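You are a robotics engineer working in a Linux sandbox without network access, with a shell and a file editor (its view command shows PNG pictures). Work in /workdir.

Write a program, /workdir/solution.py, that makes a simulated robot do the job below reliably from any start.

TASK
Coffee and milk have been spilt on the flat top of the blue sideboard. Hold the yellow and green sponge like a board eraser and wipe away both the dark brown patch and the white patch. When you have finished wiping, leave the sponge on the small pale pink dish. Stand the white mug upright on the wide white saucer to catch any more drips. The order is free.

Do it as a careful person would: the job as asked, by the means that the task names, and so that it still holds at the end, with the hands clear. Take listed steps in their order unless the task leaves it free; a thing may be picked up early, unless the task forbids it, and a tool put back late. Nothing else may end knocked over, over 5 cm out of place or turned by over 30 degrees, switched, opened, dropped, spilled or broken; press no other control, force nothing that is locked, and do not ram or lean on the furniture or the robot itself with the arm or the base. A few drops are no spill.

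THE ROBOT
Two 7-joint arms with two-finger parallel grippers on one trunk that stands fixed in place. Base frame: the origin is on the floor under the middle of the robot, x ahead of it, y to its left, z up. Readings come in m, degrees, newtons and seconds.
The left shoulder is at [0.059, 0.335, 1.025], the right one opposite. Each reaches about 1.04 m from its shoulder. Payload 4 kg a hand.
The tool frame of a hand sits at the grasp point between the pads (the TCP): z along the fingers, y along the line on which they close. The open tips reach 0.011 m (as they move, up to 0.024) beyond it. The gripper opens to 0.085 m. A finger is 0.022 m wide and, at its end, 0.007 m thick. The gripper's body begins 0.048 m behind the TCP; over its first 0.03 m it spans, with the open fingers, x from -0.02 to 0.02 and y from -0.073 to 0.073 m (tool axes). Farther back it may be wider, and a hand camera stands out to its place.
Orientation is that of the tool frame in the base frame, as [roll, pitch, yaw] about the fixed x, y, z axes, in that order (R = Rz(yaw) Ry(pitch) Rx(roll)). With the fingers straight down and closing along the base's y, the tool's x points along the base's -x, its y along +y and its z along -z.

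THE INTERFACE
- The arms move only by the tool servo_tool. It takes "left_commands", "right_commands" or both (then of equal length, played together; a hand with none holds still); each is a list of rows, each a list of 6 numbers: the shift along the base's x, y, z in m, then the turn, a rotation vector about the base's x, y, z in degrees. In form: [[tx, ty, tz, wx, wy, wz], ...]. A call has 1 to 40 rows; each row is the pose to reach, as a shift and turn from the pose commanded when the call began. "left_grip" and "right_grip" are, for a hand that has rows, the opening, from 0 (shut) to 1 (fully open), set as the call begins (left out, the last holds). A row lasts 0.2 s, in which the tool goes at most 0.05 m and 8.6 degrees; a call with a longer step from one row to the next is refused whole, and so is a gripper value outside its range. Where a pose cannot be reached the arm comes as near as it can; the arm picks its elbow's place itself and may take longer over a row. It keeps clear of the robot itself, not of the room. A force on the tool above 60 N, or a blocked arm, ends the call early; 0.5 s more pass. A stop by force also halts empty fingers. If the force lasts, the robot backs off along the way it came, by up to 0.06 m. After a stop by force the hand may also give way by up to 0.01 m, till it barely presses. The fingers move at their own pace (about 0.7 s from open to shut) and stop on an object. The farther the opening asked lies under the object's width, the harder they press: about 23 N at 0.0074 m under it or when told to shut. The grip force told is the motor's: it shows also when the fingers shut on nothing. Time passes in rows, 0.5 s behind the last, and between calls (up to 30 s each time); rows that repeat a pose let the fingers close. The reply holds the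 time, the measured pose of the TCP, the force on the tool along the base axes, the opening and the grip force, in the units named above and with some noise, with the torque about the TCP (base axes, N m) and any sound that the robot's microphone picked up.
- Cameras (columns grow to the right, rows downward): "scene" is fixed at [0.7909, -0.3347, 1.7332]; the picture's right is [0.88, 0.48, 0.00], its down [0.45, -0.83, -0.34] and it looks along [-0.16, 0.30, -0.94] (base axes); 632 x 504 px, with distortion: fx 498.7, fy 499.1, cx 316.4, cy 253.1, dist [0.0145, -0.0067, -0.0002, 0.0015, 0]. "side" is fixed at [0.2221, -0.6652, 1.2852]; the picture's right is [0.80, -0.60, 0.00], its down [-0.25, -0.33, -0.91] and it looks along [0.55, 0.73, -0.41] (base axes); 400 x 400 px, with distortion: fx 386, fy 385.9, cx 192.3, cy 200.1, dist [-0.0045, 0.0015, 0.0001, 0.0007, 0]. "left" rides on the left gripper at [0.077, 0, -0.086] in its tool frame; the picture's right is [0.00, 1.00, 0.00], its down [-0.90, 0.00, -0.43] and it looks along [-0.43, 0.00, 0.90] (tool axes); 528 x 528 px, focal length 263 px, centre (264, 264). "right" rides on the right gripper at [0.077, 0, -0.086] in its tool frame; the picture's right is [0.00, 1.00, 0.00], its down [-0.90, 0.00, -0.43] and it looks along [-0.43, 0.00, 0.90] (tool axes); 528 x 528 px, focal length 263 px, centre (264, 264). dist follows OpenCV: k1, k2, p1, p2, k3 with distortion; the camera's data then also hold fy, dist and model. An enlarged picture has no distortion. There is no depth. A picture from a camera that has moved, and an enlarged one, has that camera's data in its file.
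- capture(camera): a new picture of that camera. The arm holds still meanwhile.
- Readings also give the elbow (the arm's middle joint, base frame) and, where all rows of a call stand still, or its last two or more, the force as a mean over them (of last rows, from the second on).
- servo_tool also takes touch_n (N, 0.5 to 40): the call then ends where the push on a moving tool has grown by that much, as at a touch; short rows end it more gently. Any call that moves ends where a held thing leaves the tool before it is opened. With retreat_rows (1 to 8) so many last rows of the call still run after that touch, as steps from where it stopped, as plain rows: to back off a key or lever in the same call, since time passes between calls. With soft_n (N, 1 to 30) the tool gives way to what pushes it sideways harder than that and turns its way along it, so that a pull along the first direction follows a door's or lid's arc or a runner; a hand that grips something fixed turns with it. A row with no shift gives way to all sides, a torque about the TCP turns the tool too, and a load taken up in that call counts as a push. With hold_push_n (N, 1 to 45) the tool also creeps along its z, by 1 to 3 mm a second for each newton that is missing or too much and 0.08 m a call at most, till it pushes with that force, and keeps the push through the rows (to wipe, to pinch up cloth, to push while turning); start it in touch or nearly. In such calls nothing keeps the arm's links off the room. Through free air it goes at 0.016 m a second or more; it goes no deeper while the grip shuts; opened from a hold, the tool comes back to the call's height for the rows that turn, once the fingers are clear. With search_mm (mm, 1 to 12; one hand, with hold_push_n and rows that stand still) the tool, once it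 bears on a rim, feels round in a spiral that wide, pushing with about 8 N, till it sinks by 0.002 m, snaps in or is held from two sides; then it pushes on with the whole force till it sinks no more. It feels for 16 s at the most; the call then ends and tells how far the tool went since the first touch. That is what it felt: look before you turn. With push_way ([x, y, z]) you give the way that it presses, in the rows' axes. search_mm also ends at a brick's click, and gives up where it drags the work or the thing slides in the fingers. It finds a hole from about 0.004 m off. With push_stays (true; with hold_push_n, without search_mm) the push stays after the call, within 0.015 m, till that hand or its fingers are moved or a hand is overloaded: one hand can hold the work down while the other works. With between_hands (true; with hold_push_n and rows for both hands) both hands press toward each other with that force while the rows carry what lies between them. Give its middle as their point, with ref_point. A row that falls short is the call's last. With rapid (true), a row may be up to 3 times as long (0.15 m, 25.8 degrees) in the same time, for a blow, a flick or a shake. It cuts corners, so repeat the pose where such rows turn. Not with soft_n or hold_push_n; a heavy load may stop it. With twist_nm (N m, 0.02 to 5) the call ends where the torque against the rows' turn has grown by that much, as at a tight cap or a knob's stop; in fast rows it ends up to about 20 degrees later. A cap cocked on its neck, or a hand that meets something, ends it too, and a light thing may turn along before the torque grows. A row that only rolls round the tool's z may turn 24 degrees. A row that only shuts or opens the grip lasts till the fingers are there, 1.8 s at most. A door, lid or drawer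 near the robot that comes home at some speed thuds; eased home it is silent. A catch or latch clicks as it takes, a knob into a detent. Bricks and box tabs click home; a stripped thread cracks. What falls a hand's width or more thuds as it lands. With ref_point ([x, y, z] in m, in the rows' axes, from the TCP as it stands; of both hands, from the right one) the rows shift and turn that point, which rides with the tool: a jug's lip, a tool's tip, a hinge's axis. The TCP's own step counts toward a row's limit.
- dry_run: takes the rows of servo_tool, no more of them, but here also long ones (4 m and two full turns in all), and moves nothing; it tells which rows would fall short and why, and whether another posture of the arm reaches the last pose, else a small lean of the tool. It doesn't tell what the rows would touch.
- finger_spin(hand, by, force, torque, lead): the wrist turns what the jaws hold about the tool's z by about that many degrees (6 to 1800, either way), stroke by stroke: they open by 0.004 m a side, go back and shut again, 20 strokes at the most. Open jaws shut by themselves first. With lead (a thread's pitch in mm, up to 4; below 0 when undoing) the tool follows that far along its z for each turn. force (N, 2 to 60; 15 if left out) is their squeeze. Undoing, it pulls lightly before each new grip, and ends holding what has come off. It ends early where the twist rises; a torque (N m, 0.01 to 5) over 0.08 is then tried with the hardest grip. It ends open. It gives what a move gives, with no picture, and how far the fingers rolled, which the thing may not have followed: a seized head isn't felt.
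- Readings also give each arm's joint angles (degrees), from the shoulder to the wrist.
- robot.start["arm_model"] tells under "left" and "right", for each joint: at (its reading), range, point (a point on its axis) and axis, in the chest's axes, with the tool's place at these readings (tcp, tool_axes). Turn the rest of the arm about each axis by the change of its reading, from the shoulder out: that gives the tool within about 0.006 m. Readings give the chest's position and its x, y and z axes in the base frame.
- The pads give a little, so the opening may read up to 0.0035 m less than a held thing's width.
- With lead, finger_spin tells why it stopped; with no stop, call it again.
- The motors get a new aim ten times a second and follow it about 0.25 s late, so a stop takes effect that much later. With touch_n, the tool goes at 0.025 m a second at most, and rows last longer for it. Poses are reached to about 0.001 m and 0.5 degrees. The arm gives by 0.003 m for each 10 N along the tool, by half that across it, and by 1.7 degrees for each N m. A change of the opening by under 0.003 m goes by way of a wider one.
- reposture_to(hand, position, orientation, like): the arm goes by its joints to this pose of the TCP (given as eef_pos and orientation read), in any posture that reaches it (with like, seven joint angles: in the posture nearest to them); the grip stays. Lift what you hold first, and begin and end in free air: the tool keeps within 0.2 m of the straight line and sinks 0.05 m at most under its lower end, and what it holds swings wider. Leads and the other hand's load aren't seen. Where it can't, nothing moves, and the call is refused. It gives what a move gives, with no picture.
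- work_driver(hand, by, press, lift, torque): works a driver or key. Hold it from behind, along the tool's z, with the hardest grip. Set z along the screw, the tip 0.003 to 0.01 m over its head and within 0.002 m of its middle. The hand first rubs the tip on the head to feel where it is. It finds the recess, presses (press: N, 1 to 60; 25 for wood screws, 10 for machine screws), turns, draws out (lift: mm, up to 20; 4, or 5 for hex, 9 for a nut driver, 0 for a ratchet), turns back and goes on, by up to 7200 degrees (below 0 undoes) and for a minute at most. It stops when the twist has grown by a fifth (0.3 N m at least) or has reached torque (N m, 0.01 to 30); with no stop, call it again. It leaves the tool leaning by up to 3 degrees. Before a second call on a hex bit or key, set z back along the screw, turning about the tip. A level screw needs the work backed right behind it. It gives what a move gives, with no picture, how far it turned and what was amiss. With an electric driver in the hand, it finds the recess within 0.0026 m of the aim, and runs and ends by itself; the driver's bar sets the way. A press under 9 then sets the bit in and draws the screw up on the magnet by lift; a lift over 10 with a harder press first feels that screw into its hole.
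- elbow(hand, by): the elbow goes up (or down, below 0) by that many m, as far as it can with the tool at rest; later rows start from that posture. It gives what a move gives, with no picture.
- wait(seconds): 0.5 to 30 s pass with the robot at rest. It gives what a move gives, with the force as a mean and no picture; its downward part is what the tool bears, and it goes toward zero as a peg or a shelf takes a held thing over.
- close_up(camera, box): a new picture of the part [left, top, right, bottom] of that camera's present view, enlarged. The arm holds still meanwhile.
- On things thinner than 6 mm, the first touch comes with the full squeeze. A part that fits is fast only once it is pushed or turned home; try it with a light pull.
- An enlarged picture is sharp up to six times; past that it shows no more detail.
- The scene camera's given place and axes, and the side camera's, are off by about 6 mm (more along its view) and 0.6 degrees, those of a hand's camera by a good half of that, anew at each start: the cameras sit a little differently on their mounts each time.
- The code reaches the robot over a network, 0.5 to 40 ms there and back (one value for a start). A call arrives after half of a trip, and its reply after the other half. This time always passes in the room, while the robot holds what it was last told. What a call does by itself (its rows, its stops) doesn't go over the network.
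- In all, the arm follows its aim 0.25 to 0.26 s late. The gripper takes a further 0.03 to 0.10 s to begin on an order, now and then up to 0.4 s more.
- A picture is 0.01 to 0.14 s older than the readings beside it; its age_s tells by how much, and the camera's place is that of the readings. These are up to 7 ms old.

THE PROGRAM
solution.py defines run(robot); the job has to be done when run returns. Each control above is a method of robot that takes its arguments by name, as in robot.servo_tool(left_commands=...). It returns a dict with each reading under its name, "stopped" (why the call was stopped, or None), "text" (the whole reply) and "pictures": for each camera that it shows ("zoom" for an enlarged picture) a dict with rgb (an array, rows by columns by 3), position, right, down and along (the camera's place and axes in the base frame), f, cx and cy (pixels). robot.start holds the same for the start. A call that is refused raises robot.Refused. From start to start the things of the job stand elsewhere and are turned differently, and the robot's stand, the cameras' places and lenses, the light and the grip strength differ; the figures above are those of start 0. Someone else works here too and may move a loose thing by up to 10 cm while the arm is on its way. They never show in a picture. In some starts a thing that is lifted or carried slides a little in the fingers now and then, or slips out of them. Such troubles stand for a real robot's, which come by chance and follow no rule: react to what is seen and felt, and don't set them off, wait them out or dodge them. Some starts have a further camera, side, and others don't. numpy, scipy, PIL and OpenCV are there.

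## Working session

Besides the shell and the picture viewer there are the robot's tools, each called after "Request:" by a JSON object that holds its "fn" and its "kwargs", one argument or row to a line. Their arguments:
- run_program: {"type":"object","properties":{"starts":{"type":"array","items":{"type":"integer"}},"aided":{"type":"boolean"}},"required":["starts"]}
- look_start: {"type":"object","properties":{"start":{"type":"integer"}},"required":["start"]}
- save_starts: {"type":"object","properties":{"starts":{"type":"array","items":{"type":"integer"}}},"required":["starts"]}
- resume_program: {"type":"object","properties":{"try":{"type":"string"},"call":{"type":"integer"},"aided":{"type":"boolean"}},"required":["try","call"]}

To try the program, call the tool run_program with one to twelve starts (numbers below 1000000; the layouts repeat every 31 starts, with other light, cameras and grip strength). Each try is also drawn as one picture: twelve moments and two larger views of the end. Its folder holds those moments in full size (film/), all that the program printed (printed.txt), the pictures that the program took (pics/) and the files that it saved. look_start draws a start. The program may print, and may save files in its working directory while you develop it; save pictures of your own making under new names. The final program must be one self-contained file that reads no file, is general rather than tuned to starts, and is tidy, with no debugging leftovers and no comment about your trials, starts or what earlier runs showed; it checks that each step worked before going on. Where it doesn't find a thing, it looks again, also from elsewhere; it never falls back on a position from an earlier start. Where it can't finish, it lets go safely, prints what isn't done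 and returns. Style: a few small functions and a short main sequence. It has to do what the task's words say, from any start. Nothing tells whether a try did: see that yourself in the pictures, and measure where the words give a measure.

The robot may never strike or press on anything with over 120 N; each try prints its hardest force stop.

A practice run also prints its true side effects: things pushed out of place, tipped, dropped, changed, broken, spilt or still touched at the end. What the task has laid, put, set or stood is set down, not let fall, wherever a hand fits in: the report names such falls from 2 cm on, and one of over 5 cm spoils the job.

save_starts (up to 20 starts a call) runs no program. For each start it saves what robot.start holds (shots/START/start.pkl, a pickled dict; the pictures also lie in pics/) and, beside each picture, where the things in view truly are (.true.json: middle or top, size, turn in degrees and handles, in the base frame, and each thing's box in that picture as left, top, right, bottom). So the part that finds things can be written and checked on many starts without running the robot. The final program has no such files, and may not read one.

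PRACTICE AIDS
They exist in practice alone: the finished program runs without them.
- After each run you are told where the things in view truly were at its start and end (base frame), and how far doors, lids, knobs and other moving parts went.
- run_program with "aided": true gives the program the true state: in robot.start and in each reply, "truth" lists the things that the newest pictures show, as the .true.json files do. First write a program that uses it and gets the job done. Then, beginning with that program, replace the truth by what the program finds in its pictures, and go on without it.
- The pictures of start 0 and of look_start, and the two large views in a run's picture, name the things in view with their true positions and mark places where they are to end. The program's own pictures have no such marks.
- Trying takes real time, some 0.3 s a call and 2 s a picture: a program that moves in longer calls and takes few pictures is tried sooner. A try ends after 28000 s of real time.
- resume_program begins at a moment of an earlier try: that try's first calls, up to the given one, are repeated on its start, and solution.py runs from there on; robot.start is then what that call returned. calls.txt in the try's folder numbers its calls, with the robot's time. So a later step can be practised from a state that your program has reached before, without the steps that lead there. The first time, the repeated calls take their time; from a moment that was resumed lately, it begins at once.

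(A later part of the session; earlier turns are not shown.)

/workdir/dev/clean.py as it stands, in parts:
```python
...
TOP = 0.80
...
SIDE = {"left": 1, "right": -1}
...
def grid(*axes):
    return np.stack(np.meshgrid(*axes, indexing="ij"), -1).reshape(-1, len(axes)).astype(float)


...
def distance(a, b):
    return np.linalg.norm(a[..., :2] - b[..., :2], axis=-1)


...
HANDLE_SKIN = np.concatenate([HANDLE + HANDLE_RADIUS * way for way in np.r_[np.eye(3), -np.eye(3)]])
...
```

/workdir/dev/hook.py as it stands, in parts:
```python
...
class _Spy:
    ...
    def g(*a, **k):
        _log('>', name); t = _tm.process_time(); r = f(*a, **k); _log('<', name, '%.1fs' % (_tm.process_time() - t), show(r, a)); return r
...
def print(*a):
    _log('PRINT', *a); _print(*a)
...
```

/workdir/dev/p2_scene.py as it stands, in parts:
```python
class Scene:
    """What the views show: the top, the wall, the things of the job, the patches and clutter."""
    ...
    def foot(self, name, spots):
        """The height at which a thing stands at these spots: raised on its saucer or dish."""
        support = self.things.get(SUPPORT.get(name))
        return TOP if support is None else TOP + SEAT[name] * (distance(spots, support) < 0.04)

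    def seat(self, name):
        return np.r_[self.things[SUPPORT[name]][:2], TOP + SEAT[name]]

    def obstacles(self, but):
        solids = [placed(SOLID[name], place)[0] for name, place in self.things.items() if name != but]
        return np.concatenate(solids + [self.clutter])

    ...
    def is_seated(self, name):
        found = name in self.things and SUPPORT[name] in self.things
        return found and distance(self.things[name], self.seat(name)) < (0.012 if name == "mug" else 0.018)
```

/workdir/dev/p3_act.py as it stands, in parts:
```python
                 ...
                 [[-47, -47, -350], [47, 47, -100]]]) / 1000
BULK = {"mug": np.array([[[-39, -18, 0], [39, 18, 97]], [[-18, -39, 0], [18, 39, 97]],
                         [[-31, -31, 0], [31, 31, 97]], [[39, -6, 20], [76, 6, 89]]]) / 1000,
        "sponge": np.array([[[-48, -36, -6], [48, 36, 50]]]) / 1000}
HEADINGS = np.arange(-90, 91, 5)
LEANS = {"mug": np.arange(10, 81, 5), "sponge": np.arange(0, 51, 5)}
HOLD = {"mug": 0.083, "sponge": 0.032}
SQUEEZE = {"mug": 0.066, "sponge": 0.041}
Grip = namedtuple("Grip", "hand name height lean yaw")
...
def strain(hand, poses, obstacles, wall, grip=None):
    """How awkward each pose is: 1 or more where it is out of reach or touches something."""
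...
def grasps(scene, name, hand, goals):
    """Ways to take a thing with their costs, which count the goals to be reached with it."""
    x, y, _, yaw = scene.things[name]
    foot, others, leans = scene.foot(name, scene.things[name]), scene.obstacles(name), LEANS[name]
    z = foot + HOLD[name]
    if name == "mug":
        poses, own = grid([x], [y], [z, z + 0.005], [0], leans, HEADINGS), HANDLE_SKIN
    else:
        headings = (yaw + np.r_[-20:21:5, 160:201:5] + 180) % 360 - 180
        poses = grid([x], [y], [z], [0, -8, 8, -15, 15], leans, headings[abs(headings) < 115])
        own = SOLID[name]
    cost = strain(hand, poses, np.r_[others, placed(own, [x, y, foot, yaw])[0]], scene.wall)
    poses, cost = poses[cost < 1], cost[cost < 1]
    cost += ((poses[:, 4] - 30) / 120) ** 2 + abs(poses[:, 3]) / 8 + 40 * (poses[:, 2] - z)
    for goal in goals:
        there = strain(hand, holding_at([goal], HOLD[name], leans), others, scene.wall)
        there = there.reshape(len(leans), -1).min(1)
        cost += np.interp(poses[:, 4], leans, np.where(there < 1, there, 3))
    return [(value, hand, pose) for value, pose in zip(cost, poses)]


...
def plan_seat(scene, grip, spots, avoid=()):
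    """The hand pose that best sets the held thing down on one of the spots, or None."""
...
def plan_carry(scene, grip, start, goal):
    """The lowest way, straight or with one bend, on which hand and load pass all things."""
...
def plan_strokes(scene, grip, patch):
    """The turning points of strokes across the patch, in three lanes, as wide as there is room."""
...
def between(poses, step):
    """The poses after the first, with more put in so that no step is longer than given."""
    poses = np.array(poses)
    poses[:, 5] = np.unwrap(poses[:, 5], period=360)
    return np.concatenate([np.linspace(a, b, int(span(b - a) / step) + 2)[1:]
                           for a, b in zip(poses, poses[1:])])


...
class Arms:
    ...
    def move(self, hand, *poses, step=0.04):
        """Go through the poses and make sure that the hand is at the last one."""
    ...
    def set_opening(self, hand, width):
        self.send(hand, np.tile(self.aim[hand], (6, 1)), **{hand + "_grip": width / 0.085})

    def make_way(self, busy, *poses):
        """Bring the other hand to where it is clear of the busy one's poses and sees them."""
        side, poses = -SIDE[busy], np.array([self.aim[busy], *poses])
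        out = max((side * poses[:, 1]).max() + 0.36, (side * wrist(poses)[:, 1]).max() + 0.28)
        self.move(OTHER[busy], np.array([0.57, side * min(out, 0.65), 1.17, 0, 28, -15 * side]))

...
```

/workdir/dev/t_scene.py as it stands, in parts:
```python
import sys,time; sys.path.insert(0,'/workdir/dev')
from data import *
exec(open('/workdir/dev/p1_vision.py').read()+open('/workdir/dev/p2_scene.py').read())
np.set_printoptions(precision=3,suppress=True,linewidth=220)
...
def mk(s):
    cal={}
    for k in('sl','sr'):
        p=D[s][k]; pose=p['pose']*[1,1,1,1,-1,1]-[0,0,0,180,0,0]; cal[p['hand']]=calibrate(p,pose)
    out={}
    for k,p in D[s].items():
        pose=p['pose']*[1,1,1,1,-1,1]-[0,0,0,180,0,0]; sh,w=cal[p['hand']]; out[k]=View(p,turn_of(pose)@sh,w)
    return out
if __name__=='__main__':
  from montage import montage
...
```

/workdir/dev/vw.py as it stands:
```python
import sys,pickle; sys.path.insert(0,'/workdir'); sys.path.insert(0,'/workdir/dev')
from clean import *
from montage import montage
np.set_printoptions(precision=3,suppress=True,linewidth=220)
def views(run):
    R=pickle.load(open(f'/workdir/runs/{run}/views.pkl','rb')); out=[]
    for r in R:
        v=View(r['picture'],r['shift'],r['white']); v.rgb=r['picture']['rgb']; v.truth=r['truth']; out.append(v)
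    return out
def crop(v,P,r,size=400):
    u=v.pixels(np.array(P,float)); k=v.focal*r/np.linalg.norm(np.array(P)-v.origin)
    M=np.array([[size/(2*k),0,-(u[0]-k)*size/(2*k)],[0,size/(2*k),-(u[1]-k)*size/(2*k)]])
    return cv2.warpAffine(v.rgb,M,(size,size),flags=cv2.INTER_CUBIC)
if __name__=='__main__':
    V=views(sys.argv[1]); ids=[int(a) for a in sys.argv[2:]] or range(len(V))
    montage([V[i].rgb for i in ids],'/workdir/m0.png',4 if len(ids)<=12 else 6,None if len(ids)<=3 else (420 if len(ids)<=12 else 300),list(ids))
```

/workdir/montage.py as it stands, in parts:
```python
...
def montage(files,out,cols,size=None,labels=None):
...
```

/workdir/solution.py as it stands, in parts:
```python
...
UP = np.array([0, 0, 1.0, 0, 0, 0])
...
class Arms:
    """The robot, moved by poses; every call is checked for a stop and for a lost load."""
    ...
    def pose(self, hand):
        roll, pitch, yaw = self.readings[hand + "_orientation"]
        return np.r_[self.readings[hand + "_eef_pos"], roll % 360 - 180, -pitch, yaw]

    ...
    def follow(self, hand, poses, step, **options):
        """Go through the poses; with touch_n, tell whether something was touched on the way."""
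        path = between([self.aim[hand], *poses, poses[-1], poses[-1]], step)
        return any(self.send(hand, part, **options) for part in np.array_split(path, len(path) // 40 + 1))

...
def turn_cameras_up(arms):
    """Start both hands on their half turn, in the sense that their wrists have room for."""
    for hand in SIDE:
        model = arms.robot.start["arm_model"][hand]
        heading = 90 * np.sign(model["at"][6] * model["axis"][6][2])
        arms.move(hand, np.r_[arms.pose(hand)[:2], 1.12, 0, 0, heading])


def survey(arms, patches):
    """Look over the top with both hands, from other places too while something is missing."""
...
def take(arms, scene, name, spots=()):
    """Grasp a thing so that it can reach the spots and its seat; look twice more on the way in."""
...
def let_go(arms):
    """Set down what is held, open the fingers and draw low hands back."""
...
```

```bash
cd /workdir && python3 - <<'EOF'
p='dev/p3_act.py'; s=open(p).read()
s=s.replace('''BULK = {"mug": np.array([[[-39, -18, 0], [39, 18, 97]], [[-18, -39, 0], [18, 39, 97]],
                         [[-31, -31, 0], [31, 31, 97]], [[39, -6, 20], [76, 6, 89]]]) / 1000,''',
'''BULK = {"mug": np.array([[[-39, -18, -10], [39, 18, 97]], [[-18, -39, -10], [18, 39, 97]],
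                         [[-31, -31, -10], [31, 31, 97]], [[39, -6, 20], [76, 6, 89]]]) / 1000,''')
s=s.replace('HOLD = {"mug": 0.083, "sponge": 0.032}','HOLD = {"mug": 0.076, "sponge": 0.032}')
s=s.replace('''        poses, own = grid([x], [y], [z, z + 0.005], [0], leans, HEADINGS), HANDLE_SKIN
''','''        poses, own = grid([x], [y], z + np.arange(4) * 0.004, [0], leans, HEADINGS), HANDLE_SKIN
        lean, depth = np.radians(poses[:, 4]), foot + 0.097 - poses[:, 2]
        poses = poses[0.039 * np.sin(lean) + depth * np.cos(lean) < PALM]
''')
s=s.replace('''SQUEEZE = {''','''PALM = 0.042
SQUEEZE = {''')
s=s.replace("abs(poses[:, 3]) / 8 + 40 * (poses[:, 2] - z)","abs(poses[:, 3]) / 8 + 25 * (poses[:, 2] - z)")
open(p,'w').write(s)
p='dev/p2_scene.py'; s=open(p).read()
s=s.replace('(0.012 if name == "mug" else 0.018)','(0.008 if name == "mug" else 0.018)')
open(p,'w').write(s)
EOF
cat > dev/fault.py <<'EOF'

# ======== fault injection
import random as _rnd
_N = Counter(); _carry = carry
def carry(arms, scene, goal):
    name, hand = arms.grip.name, arms.grip.hand
    near = distance(goal, scene.seat(name)) < 0.005
    if near and not _N[name] and name in FAULT:
        _N[name] += 1
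        way = plan_carry(scene, arms.grip, arms.aim[hand], goal)
        arms.make_way(hand, *way)
        path = between(way, 0.004); d = _rnd.uniform(*FAULT[name])
        k = abs(distance(path, goal) - d).argmin()
        arms.move(hand, *([way[0], way[1]] if k > len(path) / 2 else [way[0]]), path[k], step=0.02)
        print('drop', name, 'at %.3f' % d, 'lift %.3f' % (path[k][2] - TOP - arms.grip.height))
        arms.set_opening(hand, 0.085)
    _carry(arms, scene, goal)
EOF
cat > build.sh <<'EOF'
#!/bin/bash
cd /workdir
cat dev/p1_vision.py dev/p2_scene.py dev/p3_act.py > dev/clean.py
cat dev/clean.py dev/hook.py > solution.py
if [ -n "$1" ]; then echo "FAULT = $1" >> solution.py; cat dev/fault.py >> solution.py; fi
python3 -m py_compile solution.py && wc -l dev/clean.py
EOF
cat > dev/t_plan.py <<'EOF'
import sys,time; sys.path.insert(0,'/workdir/dev')
from t_scene import mk,D
from clean import *
np.set_printoptions(precision=3,suppress=True,linewidth=220)
def chain(sc):
    ways=sorted((w for h in SIDE for w in grasps(sc,'mug',h,[sc.seat('mug')])),key=lambda w:w[0]); c,h,g=ways[0]
    grip=Grip(h,'mug',g[2]-sc.foot('mug',g),g[4],sc.things['mug'][3]-g[5]); goal=plan_seat(sc,grip,[sc.seat('mug')])
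    txt='mug %s c%.2f z%.3f lean %d head %d rel %d'%(h,c,g[2],g[4],g[5],(grip.yaw+180)%360-180)
    if goal is not None:
        w=plan_carry(sc,grip,g,goal); txt+=' -> %d lift %.3f bend %.2f st %.2f'%(goal[5],w[1,2]-g[2],distance(w[1],(w[0]+w[2])/2),strain(h,between(w,.02),sc.obstacles('mug'),sc.wall,grip).max())
        sc.things['mug']=np.r_[goal[:2],.806,goal[5]+grip.yaw]
    else: txt+=' NOSEAT'
    P=list(sc.patches.values())
    ways=sorted((w for h in SIDE for w in grasps(sc,'sponge',h,[p.mean(0) for p in P]+[sc.seat('sponge')])),key=lambda w:w[0]); c,h,g=ways[0]
    grip=Grip(h,'sponge',.032,g[4],0)
    txt+=' | sponge %s c%.2f tw %d lean %d head %d mis %d'%(h,c,g[3],g[4],g[5],(g[5]-sc.things['sponge'][3]+90)%180-90)
    for p in P[::-1]:
        st=plan_strokes(sc,grip,p); w=plan_carry(sc,grip,g,st[0]); g=st[-1]
        txt+=' | l%.3f h%d %s'%(w[1,2]-.832,st[0,5],np.round(distance(st[::2],st[1::2])*1000))
    goal=plan_seat(sc,grip,[sc.seat('sponge')])
    txt+=' | dish %s'%(None if goal is None else (goal[5],round(plan_carry(sc,grip,g,goal)[1,2]-.832,3)),)
    return txt.replace('np.float64','')
if __name__=='__main__':
  for s in D:
    VV=mk(s); sc=Scene([VV['sl'],VV['sr']]); t=time.time()
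    print(s,chain(sc),'%.1fs'%(time.time()-t))
EOF
./build.sh '{"mug":(0.025,0.105),"sponge":(0.02,0.085)}' && python3 dev/t_plan.py
```

```text
706 dev/clean.py
0 mug right c0.40 z0.880 lean 80 head 60 rel 42 -> 20 lift 0.045 bend 0.00 st 0.09 | sponge right c0.40 tw 0 lean 30 head 96 mis 0 | l0.030 h40 [99. 99. 99.] | l0.030 h20 [84. 84. 84.] | dish ((-10.0), (0.045)) 8.6s
1 mug left c0.26 z0.876 lean 40 head -25 rel 163 -> -30 lift 0.045 bend 0.00 st 0.11 | sponge right c0.23 tw 0 lean 20 head 33 mis 0 | l0.030 h40 [97. 97. 97.] | l0.030 h10 [89. 89. 89.] | dish ((10.0), (0.045)) 6.7s
2 mug left c0.29 z0.876 lean 35 head -30 rel -57 -> -20 lift 0.045 bend 0.00 st 0.14 | sponge right c0.26 tw 0 lean 30 head -26 mis 0 | l0.030 h10 [83. 83. 83.] | l0.030 h30 [85. 85. 85.] | dish ((-10.0), (0.045)) 7.3s
3 mug right c0.06 z0.876 lean 40 head 15 rel -24 -> 0 lift 0.045 bend 0.00 st 0.16 | sponge right c0.23 tw 0 lean 30 head -14 mis 0 | l0.030 h30 [84. 84. 84.] | l0.030 h20 [79. 79. 79.] | dish ((10.0), (0.045)) 8.2s
4 mug left c0.27 z0.876 lean 40 head -5 rel 170 -> -30 lift 0.045 bend 0.04 st 0.13 | sponge right c0.33 tw 0 lean 20 head 93 mis 0 | l0.030 h40 [92. 92. 92.] | l0.030 h20 [77. 77. 77.] | dish ((0.0), (0.045)) 8.7s
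5 mug left c0.03 z0.876 lean 35 head 10 rel 20 -> -20 lift 0.045 bend 0.00 st 0.09 | sponge right c0.25 tw 0 lean 30 head -3 mis 0 | l0.030 h50 [102. 102. 102.] | l0.030 h30 [87. 87. 87.] | dish ((20.0), (0.045)) 7.3s
6 mug right c0.48 z0.880 lean 80 head 65 rel 46 -> 10 lift 0.045 bend 0.00 st 0.09 | sponge right c0.28 tw 0 lean 30 head -40 mis 0 | l0.030 h30 [76. 76. 76.] | l0.030 h20 [84. 84. 84.] | dish ((0.0), (0.045)) 8.0s
7 mug left c0.25 z0.876 lean 40 head -10 rel 166 -> -20 lift 0.045 bend 0.00 st 0.12 | sponge right c0.38 tw 0 lean 40 head -66 mis 0 | l0.030 h40 [99. 99. 99.] | l0.030 h30 [87. 87. 87.] | dish ((0.0), (0.045)) 7.9s
8 mug left c0.43 z0.880 lean 45 head 25 rel -172 -> -30 lift 0.045 bend 0.00 st 0.15 | sponge right c0.24 tw 0 lean 30 head -16 mis 0 | l0.030 h40 [98. 98. 98.] | l0.030 h30 [81. 81. 81.] | dish ((0.0), (0.045)) 8.8s
9 mug left c0.81 z0.888 lean 40 head -10 rel 118 -> -10 lift 0.045 bend 0.00 st 0.72 | sponge right c0.39 tw 0 lean 30 head 82 mis 0 | l0.030 h20 [75. 75. 75.] | l0.030 h30 [84. 84. 84.] | dish ((-10.0), (0.045)) 8.4s
10 mug left c0.21 z0.876 lean 40 head -45 rel -42 -> -30 lift 0.045 bend 0.00 st 0.16 | sponge right c0.22 tw 0 lean 30 head -9 mis 0 | l0.030 h40 [91. 91. 91.] | l0.030 h20 [84. 84. 84.] | dish ((10.0), (0.045)) 6.8s
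11 mug left c0.26 z0.876 lean 40 head -15 rel -165 -> -20 lift 0.045 bend 0.00 st 0.12 | sponge right c0.30 tw 0 lean 40 head -20 mis 0 | l0.030 h30 [78. 78. 78.] | l0.030 h30 [89. 89. 89.] | dish ((10.0), (0.045)) 7.6s
12 mug left c0.50 z0.884 lean 50 head -10 rel 175 -> -20 lift 0.045 bend 0.08 st 0.10 | sponge right c0.31 tw 0 lean 45 head -14 mis 0 | l0.030 h40 [98. 98. 98.] | l0.030 h20 [85. 85. 85.] | dish ((0.0), (0.045)) 7.4s
13 mug left c0.21 z0.880 lean 55 head -30 rel -15 -> -20 lift 0.045 bend 0.00 st 0.11 | sponge right c0.27 tw 0 lean 40 head -36 mis 0 | l0.030 h30 [91. 91. 91.] | l0.030 h20 [85. 85. 85.] | dish ((-10.0), (0.045)) 7.7s
14 mug right c0.27 z0.876 lean 40 head 35 rel 169 -> 20 lift 0.045 bend 0.00 st 0.09 | sponge right c0.40 tw 0 lean 30 head -98 mis 0 | l0.045 h30 [92. 92. 92.] | l0.030 h10 [86. 86. 86.] | dish ((0.0), (0.045)) 8.4s
16 mug left c0.02 z0.876 lean 40 head -15 rel 0 -> -20 lift 0.045 bend 0.00 st 0.11 | sponge right c0.22 tw 0 lean 20 head 13 mis 0 | l0.030 h40 [75. 75. 75.] | l0.030 h20 [86. 86. 86.] | dish ((0.0), (0.045)) 6.8s
17 mug left c0.93 z0.888 lean 60 head -10 rel 157 -> -30 lift 0.045 bend 0.00 st 0.25 | sponge right c0.64 tw 0 lean 30 head -81 mis 14 | l0.045 h30 [92. 92. 92.] | l0.030 h0 [84. 84. 84.] | dish ((0.0), (0.045)) 7.1s
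18 mug left c0.02 z0.876 lean 40 head -20 rel 8 -> -30 lift 0.045 bend 0.00 st 0.09 | sponge right c0.40 tw 0 lean 30 head -84 mis 0 | l0.030 h30 [94. 94. 94.] | l0.030 h20 [86. 86. 86.] | dish ((20.0), (0.045)) 7.0s
19 mug left c0.59 z0.884 lean 40 head -15 rel 132 -> -20 lift 0.045 bend 0.00 st 0.49 | sponge left c0.39 tw 0 lean 45 head -72 mis 0 | l0.030 h-20 [94. 94. 94.] | l0.030 h-30 [90. 90. 90.] | dish ((-30.0), (0.045)) 6.9s
```

```bash
cd /workdir && sed -i 's/"mug": np.arange(10, 81, 5)/"mug": np.arange(10, 76, 5)/' dev/p3_act.py && ./build.sh '{"mug":(0.025,0.105),"sponge":(0.02,0.085)}'
```

```text
706 dev/clean.py
```

Request:
{"fn": "run_program", "kwargs": {
  "starts": [93,95,96,97,98,100,101,103],
  "aided": true
}}

```text
start 93: the program ran to its end; ended at 511 s after 289 calls; force stops 0; side effects: white mug was let fall 5 cm into its place; picture: runs/013_start93/film.png
truly, at the start (base frame, m): sponge middle [0.684, -0.175, 0.816]; shell dish middle [0.831, -0.313, 0.814], turned 166.0 degrees; white mug middle [0.842, 0.133, 0.849], turned 102.0 degrees; saucer middle [0.851, -0.111, 0.81], turned 156.0 degrees; tissue box middle [0.729, 0.401, 0.836], turned -72.0 degrees
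truly, at the end (base frame, m): sponge middle [0.815, -0.256, 0.832]; shell dish middle [0.831, -0.313, 0.814], turned 166.0 degrees; white mug middle [0.856, 0.023, 0.846], turned 69.0 degrees; saucer middle [0.851, -0.107, 0.81], turned 156.0 degrees; tissue box middle [0.729, 0.401, 0.836], turned -72.0 degrees
truly, parts that move: top wrapping sideboard drawer slides from 0 (shut) to 308 (open) mm: 0 at the start, 0 to 0 on the way, 0 at the end; middle wrapping sideboard drawer slides from 0 (shut) to 308 (open) mm: 0 at the start, 0 to 0 on the way, 0 at the end
drop mug at 0.086 lift 0.045
Setback: the mug is not in the fingers
Setback: the mug or the saucer is not to be seen
Setback: the mug or the saucer is not to be seen
Setback: the mug or the saucer is not to be seen
Setback: the mug or the saucer is not to be seen
Setback: the mug or the saucer is not to be seen
drop sponge at 0.043 lift 0.045
Setback: the sponge is not in the fingers
Setback: the sponge or the dish is not to be seen
Setback: the sponge or the dish is not to be seen
Setback: the sponge or the dish is not to be seen
Setback: the sponge or the dish is not to be seen
Setback: the sponge or the dish is not to be seen
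Setback: the sponge or the dish is not to be seen
Setback: the sponge or the dish is not to be seen
Not done: mug, sponge

start 95: the program ran to its end; ended at 457 s after 263 calls; force stops 0; side effects: none; picture: runs/013_start95/film.png
truly, at the start (base frame, m): sponge middle [0.654, -0.171, 0.816]; shell dish middle [0.658, -0.302, 0.814], turned 31.0 degrees; white mug middle [0.885, 0.322, 0.849], turned -84.0 degrees; saucer middle [0.83, 0.073, 0.81], turned -8.0 degrees; tissue box middle [0.729, 0.401, 0.836], turned -72.0 degrees; top wrapping sideboard drawer middle [0.674, 0.05, 0.63], slid to 0.0 (shut 0.0, open 0.308)
truly, at the end (base frame, m): sponge middle [0.665, -0.231, 0.831]; shell dish middle [0.658, -0.302, 0.814], turned 31.0 degrees; white mug middle [0.84, 0.079, 0.856], turned -72.0 degrees; saucer middle [0.83, 0.073, 0.81], turned -8.0 degrees; tissue box middle [0.729, 0.401, 0.836], turned -72.0 degrees
truly, parts that move: top wrapping sideboard drawer slides from 0 (shut) to 308 (open) mm: 0 at the start, 0 to 0 on the way, 0 at the end; middle wrapping sideboard drawer slides from 0 (shut) to 308 (open) mm: 0 at the start, 0 to 0 on the way, 0 at the end
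drop mug at 0.029 lift 0.045
Setback: the mug is not in the fingers
Setback: the mug or the saucer is not to be seen
Setback: the mug or the saucer is not to be seen
Setback: the mug is no longer where it was
Setback: the mug or the saucer is not to be seen
Setback: the mug or the saucer is not to be seen
drop sponge at 0.074 lift 0.045
Setback: the sponge is not in the fingers
Setback: the sponge is no longer where it was
Setback: the sponge is no longer where it was
Setback: the sponge is no longer where it was
Setback: the sponge is no longer where it was
Setback: the sponge is no longer where it was
Not done: mug

start 96: the program ran to its end; ended at 401 s after 235 calls; force stops 0; side effects: none; picture: runs/013_start96/film.png
truly, at the start (base frame, m): sponge middle [0.662, -0.221, 0.816]; shell dish middle [0.82, -0.238, 0.814], turned 37.0 degrees; white mug middle [0.83, 0.08, 0.849], turned -7.0 degrees; saucer middle [0.865, -0.066, 0.81], turned 173.0 degrees
truly, at the end (base frame, m): sponge middle [0.771, -0.179, 0.829]; shell dish middle [0.82, -0.238, 0.814], turned 36.0 degrees; white mug middle [0.879, -0.065, 0.855], turned -26.0 degrees; saucer middle [0.871, -0.063, 0.81], turned -179.0 degrees; tissue box middle [0.729, 0.352, 0.836], turned -72.0 degrees
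truly, parts that move: top wrapping sideboard drawer slides from 0 (shut) to 308 (open) mm: 0 at the start, 0 to 0 on the way, 0 at the end; middle wrapping sideboard drawer slides from 0 (shut) to 308 (open) mm: 0 at the start, 0 to 0 on the way, 0 at the end
drop mug at 0.068 lift 0.045
Setback: the mug is not in the fingers
drop sponge at 0.068 lift 0.045
Setback: the sponge is not in the fingers
Setback: the sponge is no longer where it was
Setback: the sponge is no longer where it was
Setback: the sponge is no longer where it was
Setback: the sponge is no longer where it was
Setback: the sponge is no longer where it was
Setback: the sponge is no longer where it was
Setback: the sponge is no longer where it was
Not done: sponge

start 97: the program ran to its end; ended at 416 s after 246 calls; force stops 0; side effects: white mug was let fall 3 cm into its place; picture: runs/013_start97/film.png
truly, at the start (base frame, m): sponge middle [0.568, -0.045, 0.816]; shell dish middle [0.773, -0.274, 0.814], turned 172.0 degrees; white mug middle [0.887, 0.142, 0.849], turned 164.0 degrees; saucer middle [0.846, -0.059, 0.81], turned -109.0 degrees
truly, at the end (base frame, m): sponge middle [0.761, -0.211, 0.831]; shell dish middle [0.773, -0.274, 0.814], turned 172.0 degrees; white mug middle [0.836, -0.042, 0.855], turned 136.0 degrees; saucer middle [0.846, -0.06, 0.81], turned -109.0 degrees; tissue box middle [0.729, 0.401, 0.836], turned -72.0 degrees
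Setback: the mug is no longer where it was
drop mug at 0.030 lift 0.045
Setback: the mug is not in the fingers
drop sponge at 0.052 lift 0.045
Setback: the sponge is not in the fingers
Setback: the sponge is no longer where it was
Setback: the sponge is no longer where it was
Setback: the sponge is no longer where it was
Setback: the sponge is no longer where it was
Setback: the sponge is no longer where it was
Setback: the sponge is no longer where it was
Setback: the sponge is no longer where it was
Not done: sponge

start 98: the program ran to its end; ended at 289 s after 150 calls; force stops 0; side effects: none; picture: runs/013_start98/film.png
truly, at the start (base frame, m): sponge middle [0.665, -0.257, 0.816]; shell dish middle [0.853, -0.124, 0.814], turned 162.0 degrees; white mug middle [0.838, 0.247, 0.849], turned 32.0 degrees; saucer middle [0.835, 0.075, 0.81], turned 89.0 degrees
truly, at the end (base frame, m): sponge middle [0.871, -0.139, 0.842]; shell dish middle [0.85, -0.129, 0.814], turned 162.0 degrees; white mug middle [0.854, 0.078, 0.855], turned -4.0 degrees; saucer middle [0.834, 0.077, 0.81], turned 88.0 degrees; tissue box middle [0.729, 0.452, 0.836], turned -72.0 degrees
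truly, parts that move: top wrapping sideboard drawer slides from 0 (shut) to 308 (open) mm: 0 at the start, 0 to 0 on the way, 0 at the end; right wrapping sideboard door turns from 0 (shut) to 108 (open) degrees: 0 at the start, 0 to 0 on the way, 0 at the end; middle wrapping sideboard drawer slides from 0 (shut) to 308 (open) mm: 0 at the start, 0 to 0 on the way, 0 at the end
Setback: the mug is no longer where it was
drop mug at 0.069 lift 0.045
Setback: the mug is not in the fingers
drop sponge at 0.042 lift 0.045
Setback: the sponge is not in the fingers
Setback: the sponge is no longer where it was
Setback: the sponge is no longer where it was
Done.

start 100: the program ran to its end; ended at 590 s after 355 calls; force stops 0; side effects: white mug tipped; white mug was let fall 4 cm into its place; picture: runs/013_start100/film.png
truly, at the start (base frame, m): sponge middle [0.69, -0.251, 0.816]; shell dish middle [0.887, -0.227, 0.814], turned 79.0 degrees; white mug middle [0.815, 0.178, 0.849], turned 156.0 degrees; saucer middle [0.87, -0.009, 0.81], turned -37.0 degrees
truly, at the end (base frame, m): sponge middle [0.847, -0.183, 0.834]; shell dish middle [0.887, -0.227, 0.814], turned 79.0 degrees; white mug middle [0.865, 0.151, 0.829], turned 178.0 degrees; saucer middle [0.868, -0.015, 0.81], turned -38.0 degrees
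truly, parts that move: top wrapping sideboard drawer slides from 0 (shut) to 308 (open) mm: 0 at the start, 0 to 0 on the way, 0 at the end; right wrapping sideboard door turns from 0 (shut) to 108 (open) degrees: 0 at the start, 0 to 0 on the way, 0 at the end; middle wrapping sideboard drawer slides from 0 (shut) to 308 (open) mm: 0 at the start, 0 to 0 on the way, 0 at the end
Setback: the mug is no longer where it was
drop mug at 0.077 lift 0.045
Setback: the mug is not in the fingers
Setback: the mug or the saucer is not to be seen
Setback: the mug or the saucer is not to be seen
Setback: the mug or the saucer is not to be seen
Setback: the mug or the saucer is not to be seen
drop sponge at 0.048 lift 0.045
Setback: the sponge is not in the fingers
Setback: the sponge is no longer where it was
Setback: the sponge is no longer where it was
Setback: the sponge is no longer where it was
Setback: the sponge is no longer where it was
Setback: the sponge is no longer where it was
Setback: the sponge is no longer where it was
Setback: the sponge is no longer where it was
Not done: mug, sponge

start 101: the program ran to its end; ended at 417 s after 224 calls; force stops 0; side effects: white mug tipped; shell dish was pushed out of place; shell dish was dropped, not set down; white mug was let fall 4 cm into its place; picture: runs/013_start101/film.png
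truly, at the start (base frame, m): sponge middle [0.673, -0.242, 0.816]; shell dish middle [0.842, -0.347, 0.814], turned -113.0 degrees; white mug middle [0.87, 0.209, 0.849], turned -145.0 degrees; saucer middle [0.85, -0.117, 0.81], turned 4.0 degrees
truly, at the end (base frame, m): sponge middle [0.599, -0.256, 0.842]; shell dish middle [0.594, -0.262, 0.814], turned -136.0 degrees; white mug middle [0.808, 0.04, 0.829], turned -161.0 degrees; saucer middle [0.848, -0.123, 0.81], turned 4.0 degrees
truly, parts that move: top wrapping sideboard drawer slides from 0 (shut) to 308 (open) mm: 0 at the start, 0 to 0 on the way, 0 at the end; right wrapping sideboard door turns from 0 (shut) to 108 (open) degrees: 0 at the start, 0 to 0 on the way, 0 at the end; middle wrapping sideboard drawer slides from 0 (shut) to 308 (open) mm: 0 at the start, 0 to 0 on the way, 0 at the end
drop mug at 0.088 lift 0.045
Setback: the mug is not in the fingers
Setback: the mug or the saucer is not to be seen
Setback: the mug or the saucer is not to be seen
Setback: the mug or the saucer is not to be seen
Setback: the mug or the saucer is not to be seen
Setback: the mug or the saucer is not to be seen
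drop sponge at 0.040 lift 0.045
Setback: the sponge is not in the fingers
Not done: mug

start 103: the program ran to its end; ended at 361 s after 189 calls; force stops 0; side effects: saucer was pushed out of place; white mug was let fall 3 cm into its place; picture: runs/013_start103/film.png
truly, at the start (base frame, m): sponge middle [0.615, -0.25, 0.816]; shell dish middle [0.797, -0.273, 0.814], turned 131.0 degrees; white mug middle [0.872, 0.13, 0.849], turned -87.0 degrees; saucer middle [0.854, -0.053, 0.81], turned 135.0 degrees
truly, at the end (base frame, m): sponge middle [0.802, -0.28, 0.842]; shell dish middle [0.797, -0.273, 0.814], turned 131.0 degrees; white mug middle [0.855, 0.01, 0.852], turned -79.0 degrees; saucer middle [0.852, -0.049, 0.822], turned 138.0 degrees
truly, parts that move: top wrapping sideboard drawer slides from 0 (shut) to 308 (open) mm: 0 at the start, 0 to 0 on the way, 0 at the end; right wrapping sideboard door turns from 0 (shut) to 108 (open) degrees: 0 at the start, 0 to 0 on the way, 0 at the end; middle wrapping sideboard drawer slides from 0 (shut) to 308 (open) mm: 0 at the start, 0 to 0 on the way, 0 at the end
drop mug at 0.069 lift 0.045
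Setback: the mug is not in the fingers
Setback: the mug or the saucer is not to be seen
Setback: the mug or the saucer is not to be seen
Setback: the mug or the saucer is not to be seen
Setback: the mug or the saucer is not to be seen
Setback: the mug or the saucer is not to be seen
drop sponge at 0.032 lift 0.045
Setback: the sponge is not in the fingers
Not done: mug
```

```bash
cd /workdir && cat > dev/t_end.py <<'EOF'
import sys,glob; sys.path.insert(0,'/workdir/dev')
from summ import *
ims=[];lab=[]
for r in sorted(r for p in sys.argv[1:] for r in glob.glob(f'/workdir/runs/{p}*')):
    name=r.split('/')[-1]; V=views(name); L=open(r+'/log.txt').read().split('\n')
    for what,key in (('mug','white mug'),('sponge','sponge')):
        i=[k for k,l in enumerate(L) if l.startswith('PRINT drop '+what)]
        if not i: continue
        n=[int(l.split()[1]) for l in L[i[0]:] if l.startswith('    view')][:2]
        T=V[n[1]].truth; v=V[n[0 if what=='mug' else 1]]
        print(name,what,n,{k:T[key].get(k) for k in ('centre','size','yaw','tilt')},{k:T['saucer' if what=='mug' else 'shell dish'].get(k) for k in('centre','tilt')})
        ims.append(crop(v,T[key]['centre'],.12,300)); lab.append(name+what)
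montage(ims,'/workdir/m0.png',4,None,lab)
EOF
python3 dev/t_end.py 013
```

```text
013_start100 mug [8, 9] {'centre': [0.865, 0.151, 0.829], 'size': [0.115, 0.076, 0.097], 'yaw': 178.0, 'tilt': 89} {'centre': [0.868, -0.015, 0.81], 'tilt': 0}
013_start100 sponge [50, 51] {'centre': [0.847, -0.183, 0.834], 'size': None, 'yaw': None, 'tilt': None} {'centre': [0.887, -0.227, 0.814], 'tilt': 0}
013_start101 mug [4, 5] {'centre': [0.808, 0.04, 0.829], 'size': [0.115, 0.076, 0.097], 'yaw': -161.0, 'tilt': 89} {'centre': [0.848, -0.123, 0.81], 'tilt': 0}
013_start101 sponge [54, 55] {'centre': [0.829, -0.305, 0.842], 'size': None, 'yaw': None, 'tilt': None} {'centre': [0.842, -0.347, 0.814], 'tilt': 0}
013_start103 mug [4, 5] {'centre': [0.855, 0.01, 0.852], 'size': [0.115, 0.076, 0.097], 'yaw': -79.0, 'tilt': 5} {'centre': [0.852, -0.049, 0.822], 'tilt': 25}
013_start103 sponge [54, 55] {'centre': [0.789, -0.249, 0.842], 'size': None, 'yaw': None, 'tilt': None} {'centre': [0.797, -0.273, 0.814], 'tilt': 0}
013_start93 mug [4, 5] {'centre': [0.856, 0.023, 0.846], 'size': [0.115, 0.076, 0.097], 'yaw': 69.0, 'tilt': 36} {'centre': [0.851, -0.107, 0.81], 'tilt': 0}
013_start93 sponge [54, 55] {'centre': [0.815, -0.256, 0.832], 'size': None, 'yaw': None, 'tilt': None} {'centre': [0.831, -0.313, 0.814], 'tilt': 0}
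013_start95 mug [4, 5] {'centre': [0.84, 0.079, 0.856], 'size': [0.115, 0.076, 0.097], 'yaw': -72.0, 'tilt': 10} {'centre': [0.83, 0.073, 0.81], 'tilt': 0}
013_start95 sponge [50, 51] {'centre': [0.665, -0.231, 0.831], 'size': None, 'yaw': None, 'tilt': None} {'centre': [0.658, -0.302, 0.814], 'tilt': 0}
013_start96 mug [4, 5] {'centre': [0.853, -0.001, 0.853], 'size': [0.115, 0.076, 0.097], 'yaw': -12.0, 'tilt': 8} {'centre': [0.868, -0.056, 0.822], 'tilt': 25}
013_start96 sponge [15, 16] {'centre': [0.771, -0.179, 0.829], 'size': None, 'yaw': None, 'tilt': None} {'centre': [0.82, -0.238, 0.814], 'tilt': 0}
013_start97 mug [7, 8] {'centre': [0.836, -0.042, 0.855], 'size': [0.115, 0.076, 0.097], 'yaw': 136.0, 'tilt': 0} {'centre': [0.846, -0.06, 0.81], 'tilt': 0}
013_start97 sponge [11, 12] {'centre': [0.761, -0.211, 0.831], 'size': None, 'yaw': None, 'tilt': None} {'centre': [0.773, -0.274, 0.814], 'tilt': 0}
013_start98 mug [7, 8] {'centre': [0.815, 0.154, 0.852], 'size': [0.115, 0.076, 0.097], 'yaw': 15.0, 'tilt': 6} {'centre': [0.83, 0.084, 0.822], 'tilt': 25}
013_start98 sponge [17, 18] {'centre': [0.828, -0.097, 0.842], 'size': None, 'yaw': None, 'tilt': None} {'centre': [0.853, -0.124, 0.814], 'tilt': 0}
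```

View /workdir/m0.png

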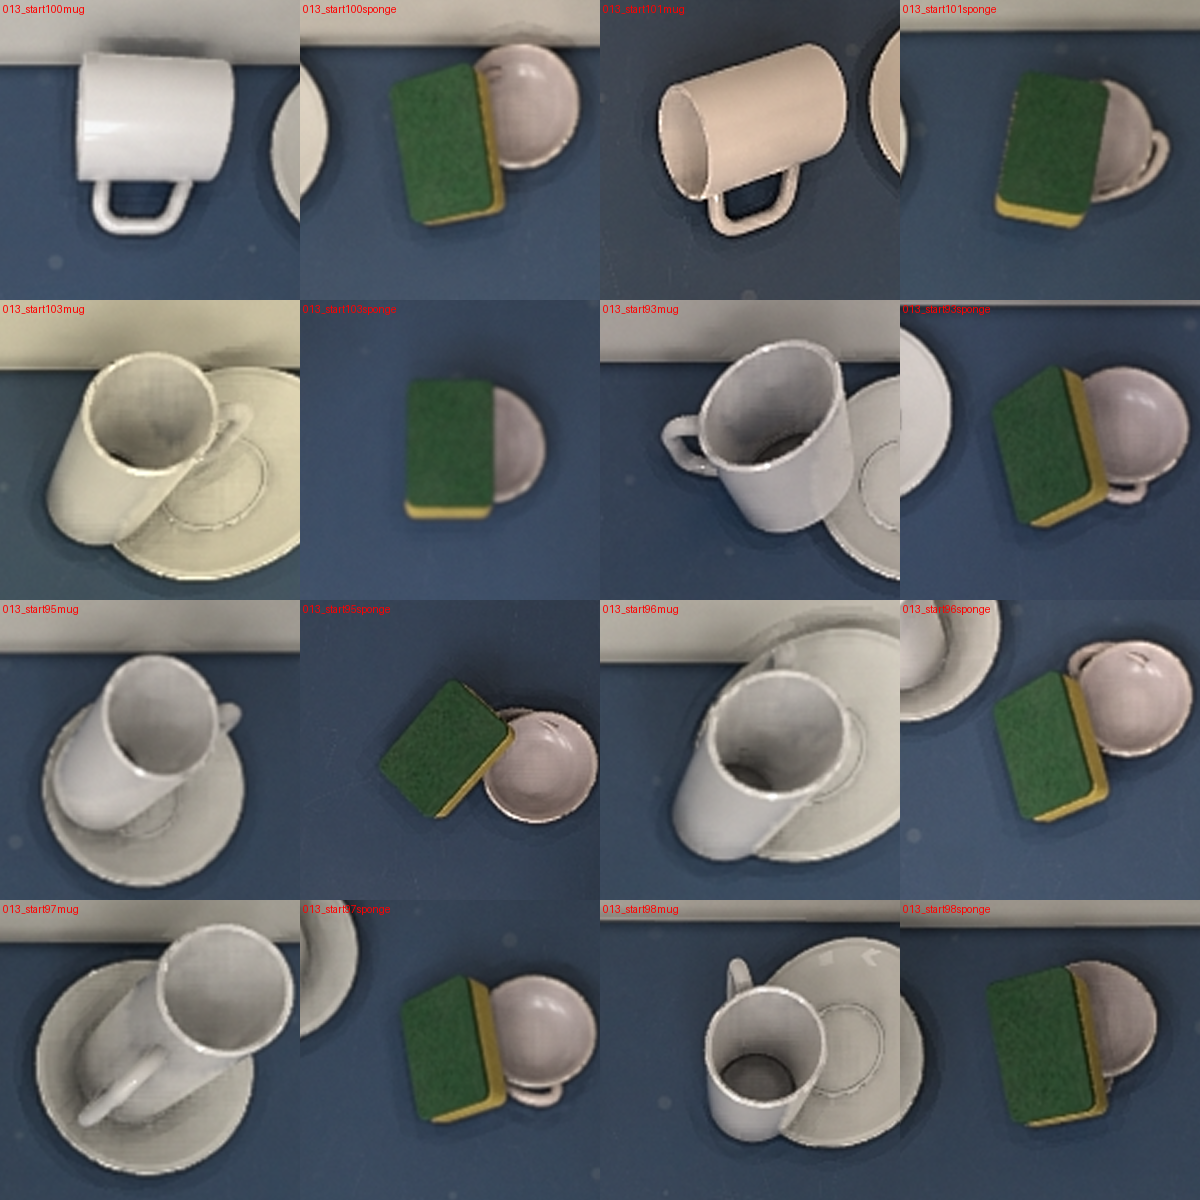

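```bash
cd /workdir && ./build.sh && cat >> solution.py <<'EOF'
def _run(robot):
    arms = Arms(robot); turn_cameras_up(arms)
    for _ in range(3):
        try:
            let_go(arms); scene = survey(arms, {}); take(arms, scene, "mug"); break
        except Setback as e: print(e)
    h = arms.grip.hand; p = arms.aim[h].copy()
    arms.move(h, p + 0.012 * UP)
    back = np.array([-0.08, 0, 0, 0, 0, 0])
    for n in (1.0, 1.5, 2.0):
        print('level', n, arms.follow(h, [p + back + 0.012 * UP], 0.02, touch_n=n), arms.follow(h, [p + 0.012 * UP], 0.02, touch_n=n))
    print('descend', arms.follow(h, [p + back * 1.2 - 0.008 * UP], 0.02, touch_n=2), arms.pose(h) - p)
    let_go(arms)
EOF
```

```text
706 dev/clean.py
```

Request:
{"fn": "run_program", "kwargs": {
  "starts": [33,36],
  "aided": true
}}

```text
start 33: the program ran to its end; ended at 67 s after 26 calls; force stops 0; side effects: sponge was laid on the spill, not wiped over it; picture: runs/014_start33/film.png
truly, at the start (base frame, m): sponge middle [0.654, -0.171, 0.816]; shell dish middle [0.658, -0.302, 0.814], turned 31.0 degrees; white mug middle [0.885, 0.322, 0.849], turned -84.0 degrees; saucer middle [0.83, 0.073, 0.81], turned -8.0 degrees
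truly, at the end (base frame, m): sponge middle [0.654, -0.171, 0.816]; shell dish middle [0.658, -0.302, 0.814], turned 31.0 degrees; white mug middle [0.823, 0.322, 0.849], turned -83.0 degrees; saucer middle [0.83, 0.073, 0.81], turned -8.0 degrees; tissue box middle [0.7, 0.398, 0.836], turned -83.0 degrees
level 1.0 True False
level 1.5 False False
level 2.0 False False
descend True [-0.063 -0.001  0.     0.     0.3    0.2  ]

start 36: the program ran to its end; ended at 37 s after 17 calls; force stops 0; side effects: sponge was laid on the spill, not wiped over it; picture: runs/014_start36/film.png
truly, at the start (base frame, m): sponge middle [0.665, -0.257, 0.816]; shell dish middle [0.853, -0.124, 0.814], turned 162.0 degrees; white mug middle [0.838, 0.246, 0.849], turned 32.0 degrees; saucer middle [0.835, 0.075, 0.81], turned 88.0 degrees; tissue box middle [0.729, 0.451, 0.836], turned -72.0 degrees
truly, at the end (base frame, m): sponge middle [0.665, -0.257, 0.816]; shell dish middle [0.853, -0.124, 0.814], turned 162.0 degrees; white mug middle [0.806, 0.248, 0.849], turned 37.0 degrees; saucer middle [0.835, 0.075, 0.81], turned 88.0 degrees; tissue box middle [0.729, 0.451, 0.836], turned -72.0 degrees
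Traceback (most recent call last):
  File "solution.py", line 757, in run
    try: _run(_Spy(robot))
         ~~~~^^^^^^^^^^^^^
  File "solution.py", line 771, in _run
    print('level', n, arms.follow(h, [p + back + 0.012 * UP], 0.02, touch_n=n), arms.follow(h, [p + 0.012 * UP], 0.02, touch_n=n))
                      ~~~~~~~~~~~^^^^^^^^^^^^^^^^^^^^^^^^^^^^^^^^^^^^^^^^^^^^^
  File "solution.py", line 509, in follow
    return any(self.send(hand, part, **options) for part in np.array_split(path, len(path) // 40 + 1))
  File "solution.py", line 509, in <genexpr>
    return any(self.send(hand, part, **options) for part in np.array_split(path, len(path) // 40 + 1))
               ~~~~~~~~~^^^^^^^^^^^^^^^^^^^^^^^
  File "solution.py", line 501, in send
    raise Setback(f"the {name} is not in the fingers")
<run_path>.Setback: the mug is not in the fingers
```

```bash
cd /workdir && for s in 33 36; do sed -n '/^< take/,$p' runs/014_start$s/log.txt | cut -c1-260; done
```

```text
< take 2.6s 
  #16 t 34.1 l 3  [0.8822, 0.3415, 0.8875] [-179.8, -34.8, -29.9] F [-0.8, 0.1, -2.2] T [-0.01, 0.02, -0.01] w 0.076 19.5  
  #17 t 38.0 l 6 {'touch_n': 1.0} [0.8079, 0.3412, 0.8875] [-179.9, -34.8, -29.9] F [-0.4, -0.8, -4.3] T [0.03, 0.02, 0.02] w 0.076 19.2 stopped in row 5 (left hand): the force on the tool changed by as much as was asked; the commanded pose now lies on the row
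  #18 t 41.9 l 6 {'touch_n': 1.0} [0.8817, 0.3408, 0.8874] [-180.0, -35.2, -29.8] F [0.4, -0.9, -3.4] T [0.01, -0.01, -0.01] w 0.0756 18.9  
PRINT level 1.0 True False
  #19 t 46.0 l 6 {'touch_n': 1.5} [0.8028, 0.3409, 0.8879] [-180.0, -35.2, -29.8] F [-0.8, -0.2, -3.6] T [0.04, -0.03, 0.02] w 0.0756 18.6  
  #20 t 50.1 l 7 {'touch_n': 1.5} [0.8814, 0.3417, 0.8878] [-180.0, -35.2, -29.8] F [0.4, -0.2, -3.0] T [0.02, 0.0, -0.03] w 0.0756 19.1  
PRINT level 1.5 False False
  #21 t 54.2 l 6 {'touch_n': 2.0} [0.8022, 0.3416, 0.8886] [-180.0, -35.2, -29.8] F [-0.1, -0.1, -3.3] T [0.01, 0.01, -0.02] w 0.0756 19.0  
  #22 t 58.3 l 7 {'touch_n': 2.0} [0.8816, 0.3418, 0.8879] [-180.0, -35.2, -29.8] F [-0.4, -0.7, -3.3] T [0.02, 0.01, 0.01] w 0.0756 19.2  
PRINT level 2.0 False False
  #23 t 61.7 l 7 {'touch_n': 2} [0.8199, 0.3406, 0.8761] [-180.0, -35.3, -29.8] F [-1.3, -0.4, -1.2] T [0.0, 0.01, 0.03] w 0.0756 18.9 stopped in row 4 (left hand): the force on the tool changed by as much as was asked; the commanded pose now lies on the row's
PRINT descend True [-0.063 -0.001  0.     0.     0.3    0.2  ]
> let_go
> touch_down
  #24 t 62.6 l 4 {'touch_n': 3} [0.8204, 0.341, 0.8761] [-180.0, -35.2, -29.8] F [-0.1, 1.0, -1.4] T [-0.04, 0.0, 0.01] w 0.0756 18.5 stopped in row 2 (left hand): the force on the tool changed by as much as was asked; the commanded pose now lies on the row's 
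< touch_down 0.0s 9.999999999998899e-05
  #25 t 64.6 l 6 {'left_grip': 1.0} [0.8204, 0.3409, 0.876] [-180.0, -35.2, -29.8] F [-0.3, -0.2, -0.2] T [0.01, 0.0, -0.01] w 0.0853 0.1  
  #26 t 67.1 l 10  [0.7664, 0.3725, 0.966] [-180.0, -35.2, -29.8] F [0.0, -0.1, 0.7] T [0.03, 0.04, -0.01] w 0.0853 0.0  
< let_go 0.0s 
< take 3.3s 
  #16 t 34.9 l 3  [0.8222, 0.2377, 0.887] [180.0, -34.8, 9.9] F [0.4, 0.1, -3.5] T [-0.07, 0.01, -0.02] w 0.0758 30.0  
  #17 t 36.8 l 6 {'touch_n': 1.0} [0.7975, 0.2373, 0.8886] [180.0, -34.9, 9.9] F [0.0, 0.9, -0.3] T [0.01, -0.01, 0.0] w 0.0771 0.1 stopped in row 2 (left hand): the force on the tool changed by as much as was asked; the commanded pose now lies on the row's li
Traceback (most recent call last):
  File "solution.py", line 757, in run
    try: _run(_Spy(robot))
         ~~~~^^^^^^^^^^^^^
  File "solution.py", line 771, in _run
    print('level', n, arms.follow(h, [p + back + 0.012 * UP], 0.02, touch_n=n), arms.follow(h, [p + 0.012 * UP], 0.02, touch_n=n))
                      ~~~~~~~~~~~^^^^^^^^^^^^^^^^^^^^^^^^^^^^^^^^^^^^^^^^^^^^^
  File "solution.py", line 509, in follow
    return any(self.send(hand, part, **options) for part in np.array_split(path, len(path) // 40 + 1))
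  File "solution.py", line 509, in <genexpr>
    return any(self.send(hand, part, **options) for part in np.array_split(path, len(path) // 40 + 1))
               ~~~~~~~~~^^^^^^^^^^^^^^^^^^^^^^^
  File "solution.py", line 501, in send
    raise Setback(f"the {name} is not in the fingers")
<run_path>.Setback: the mug is not in the fingers
```

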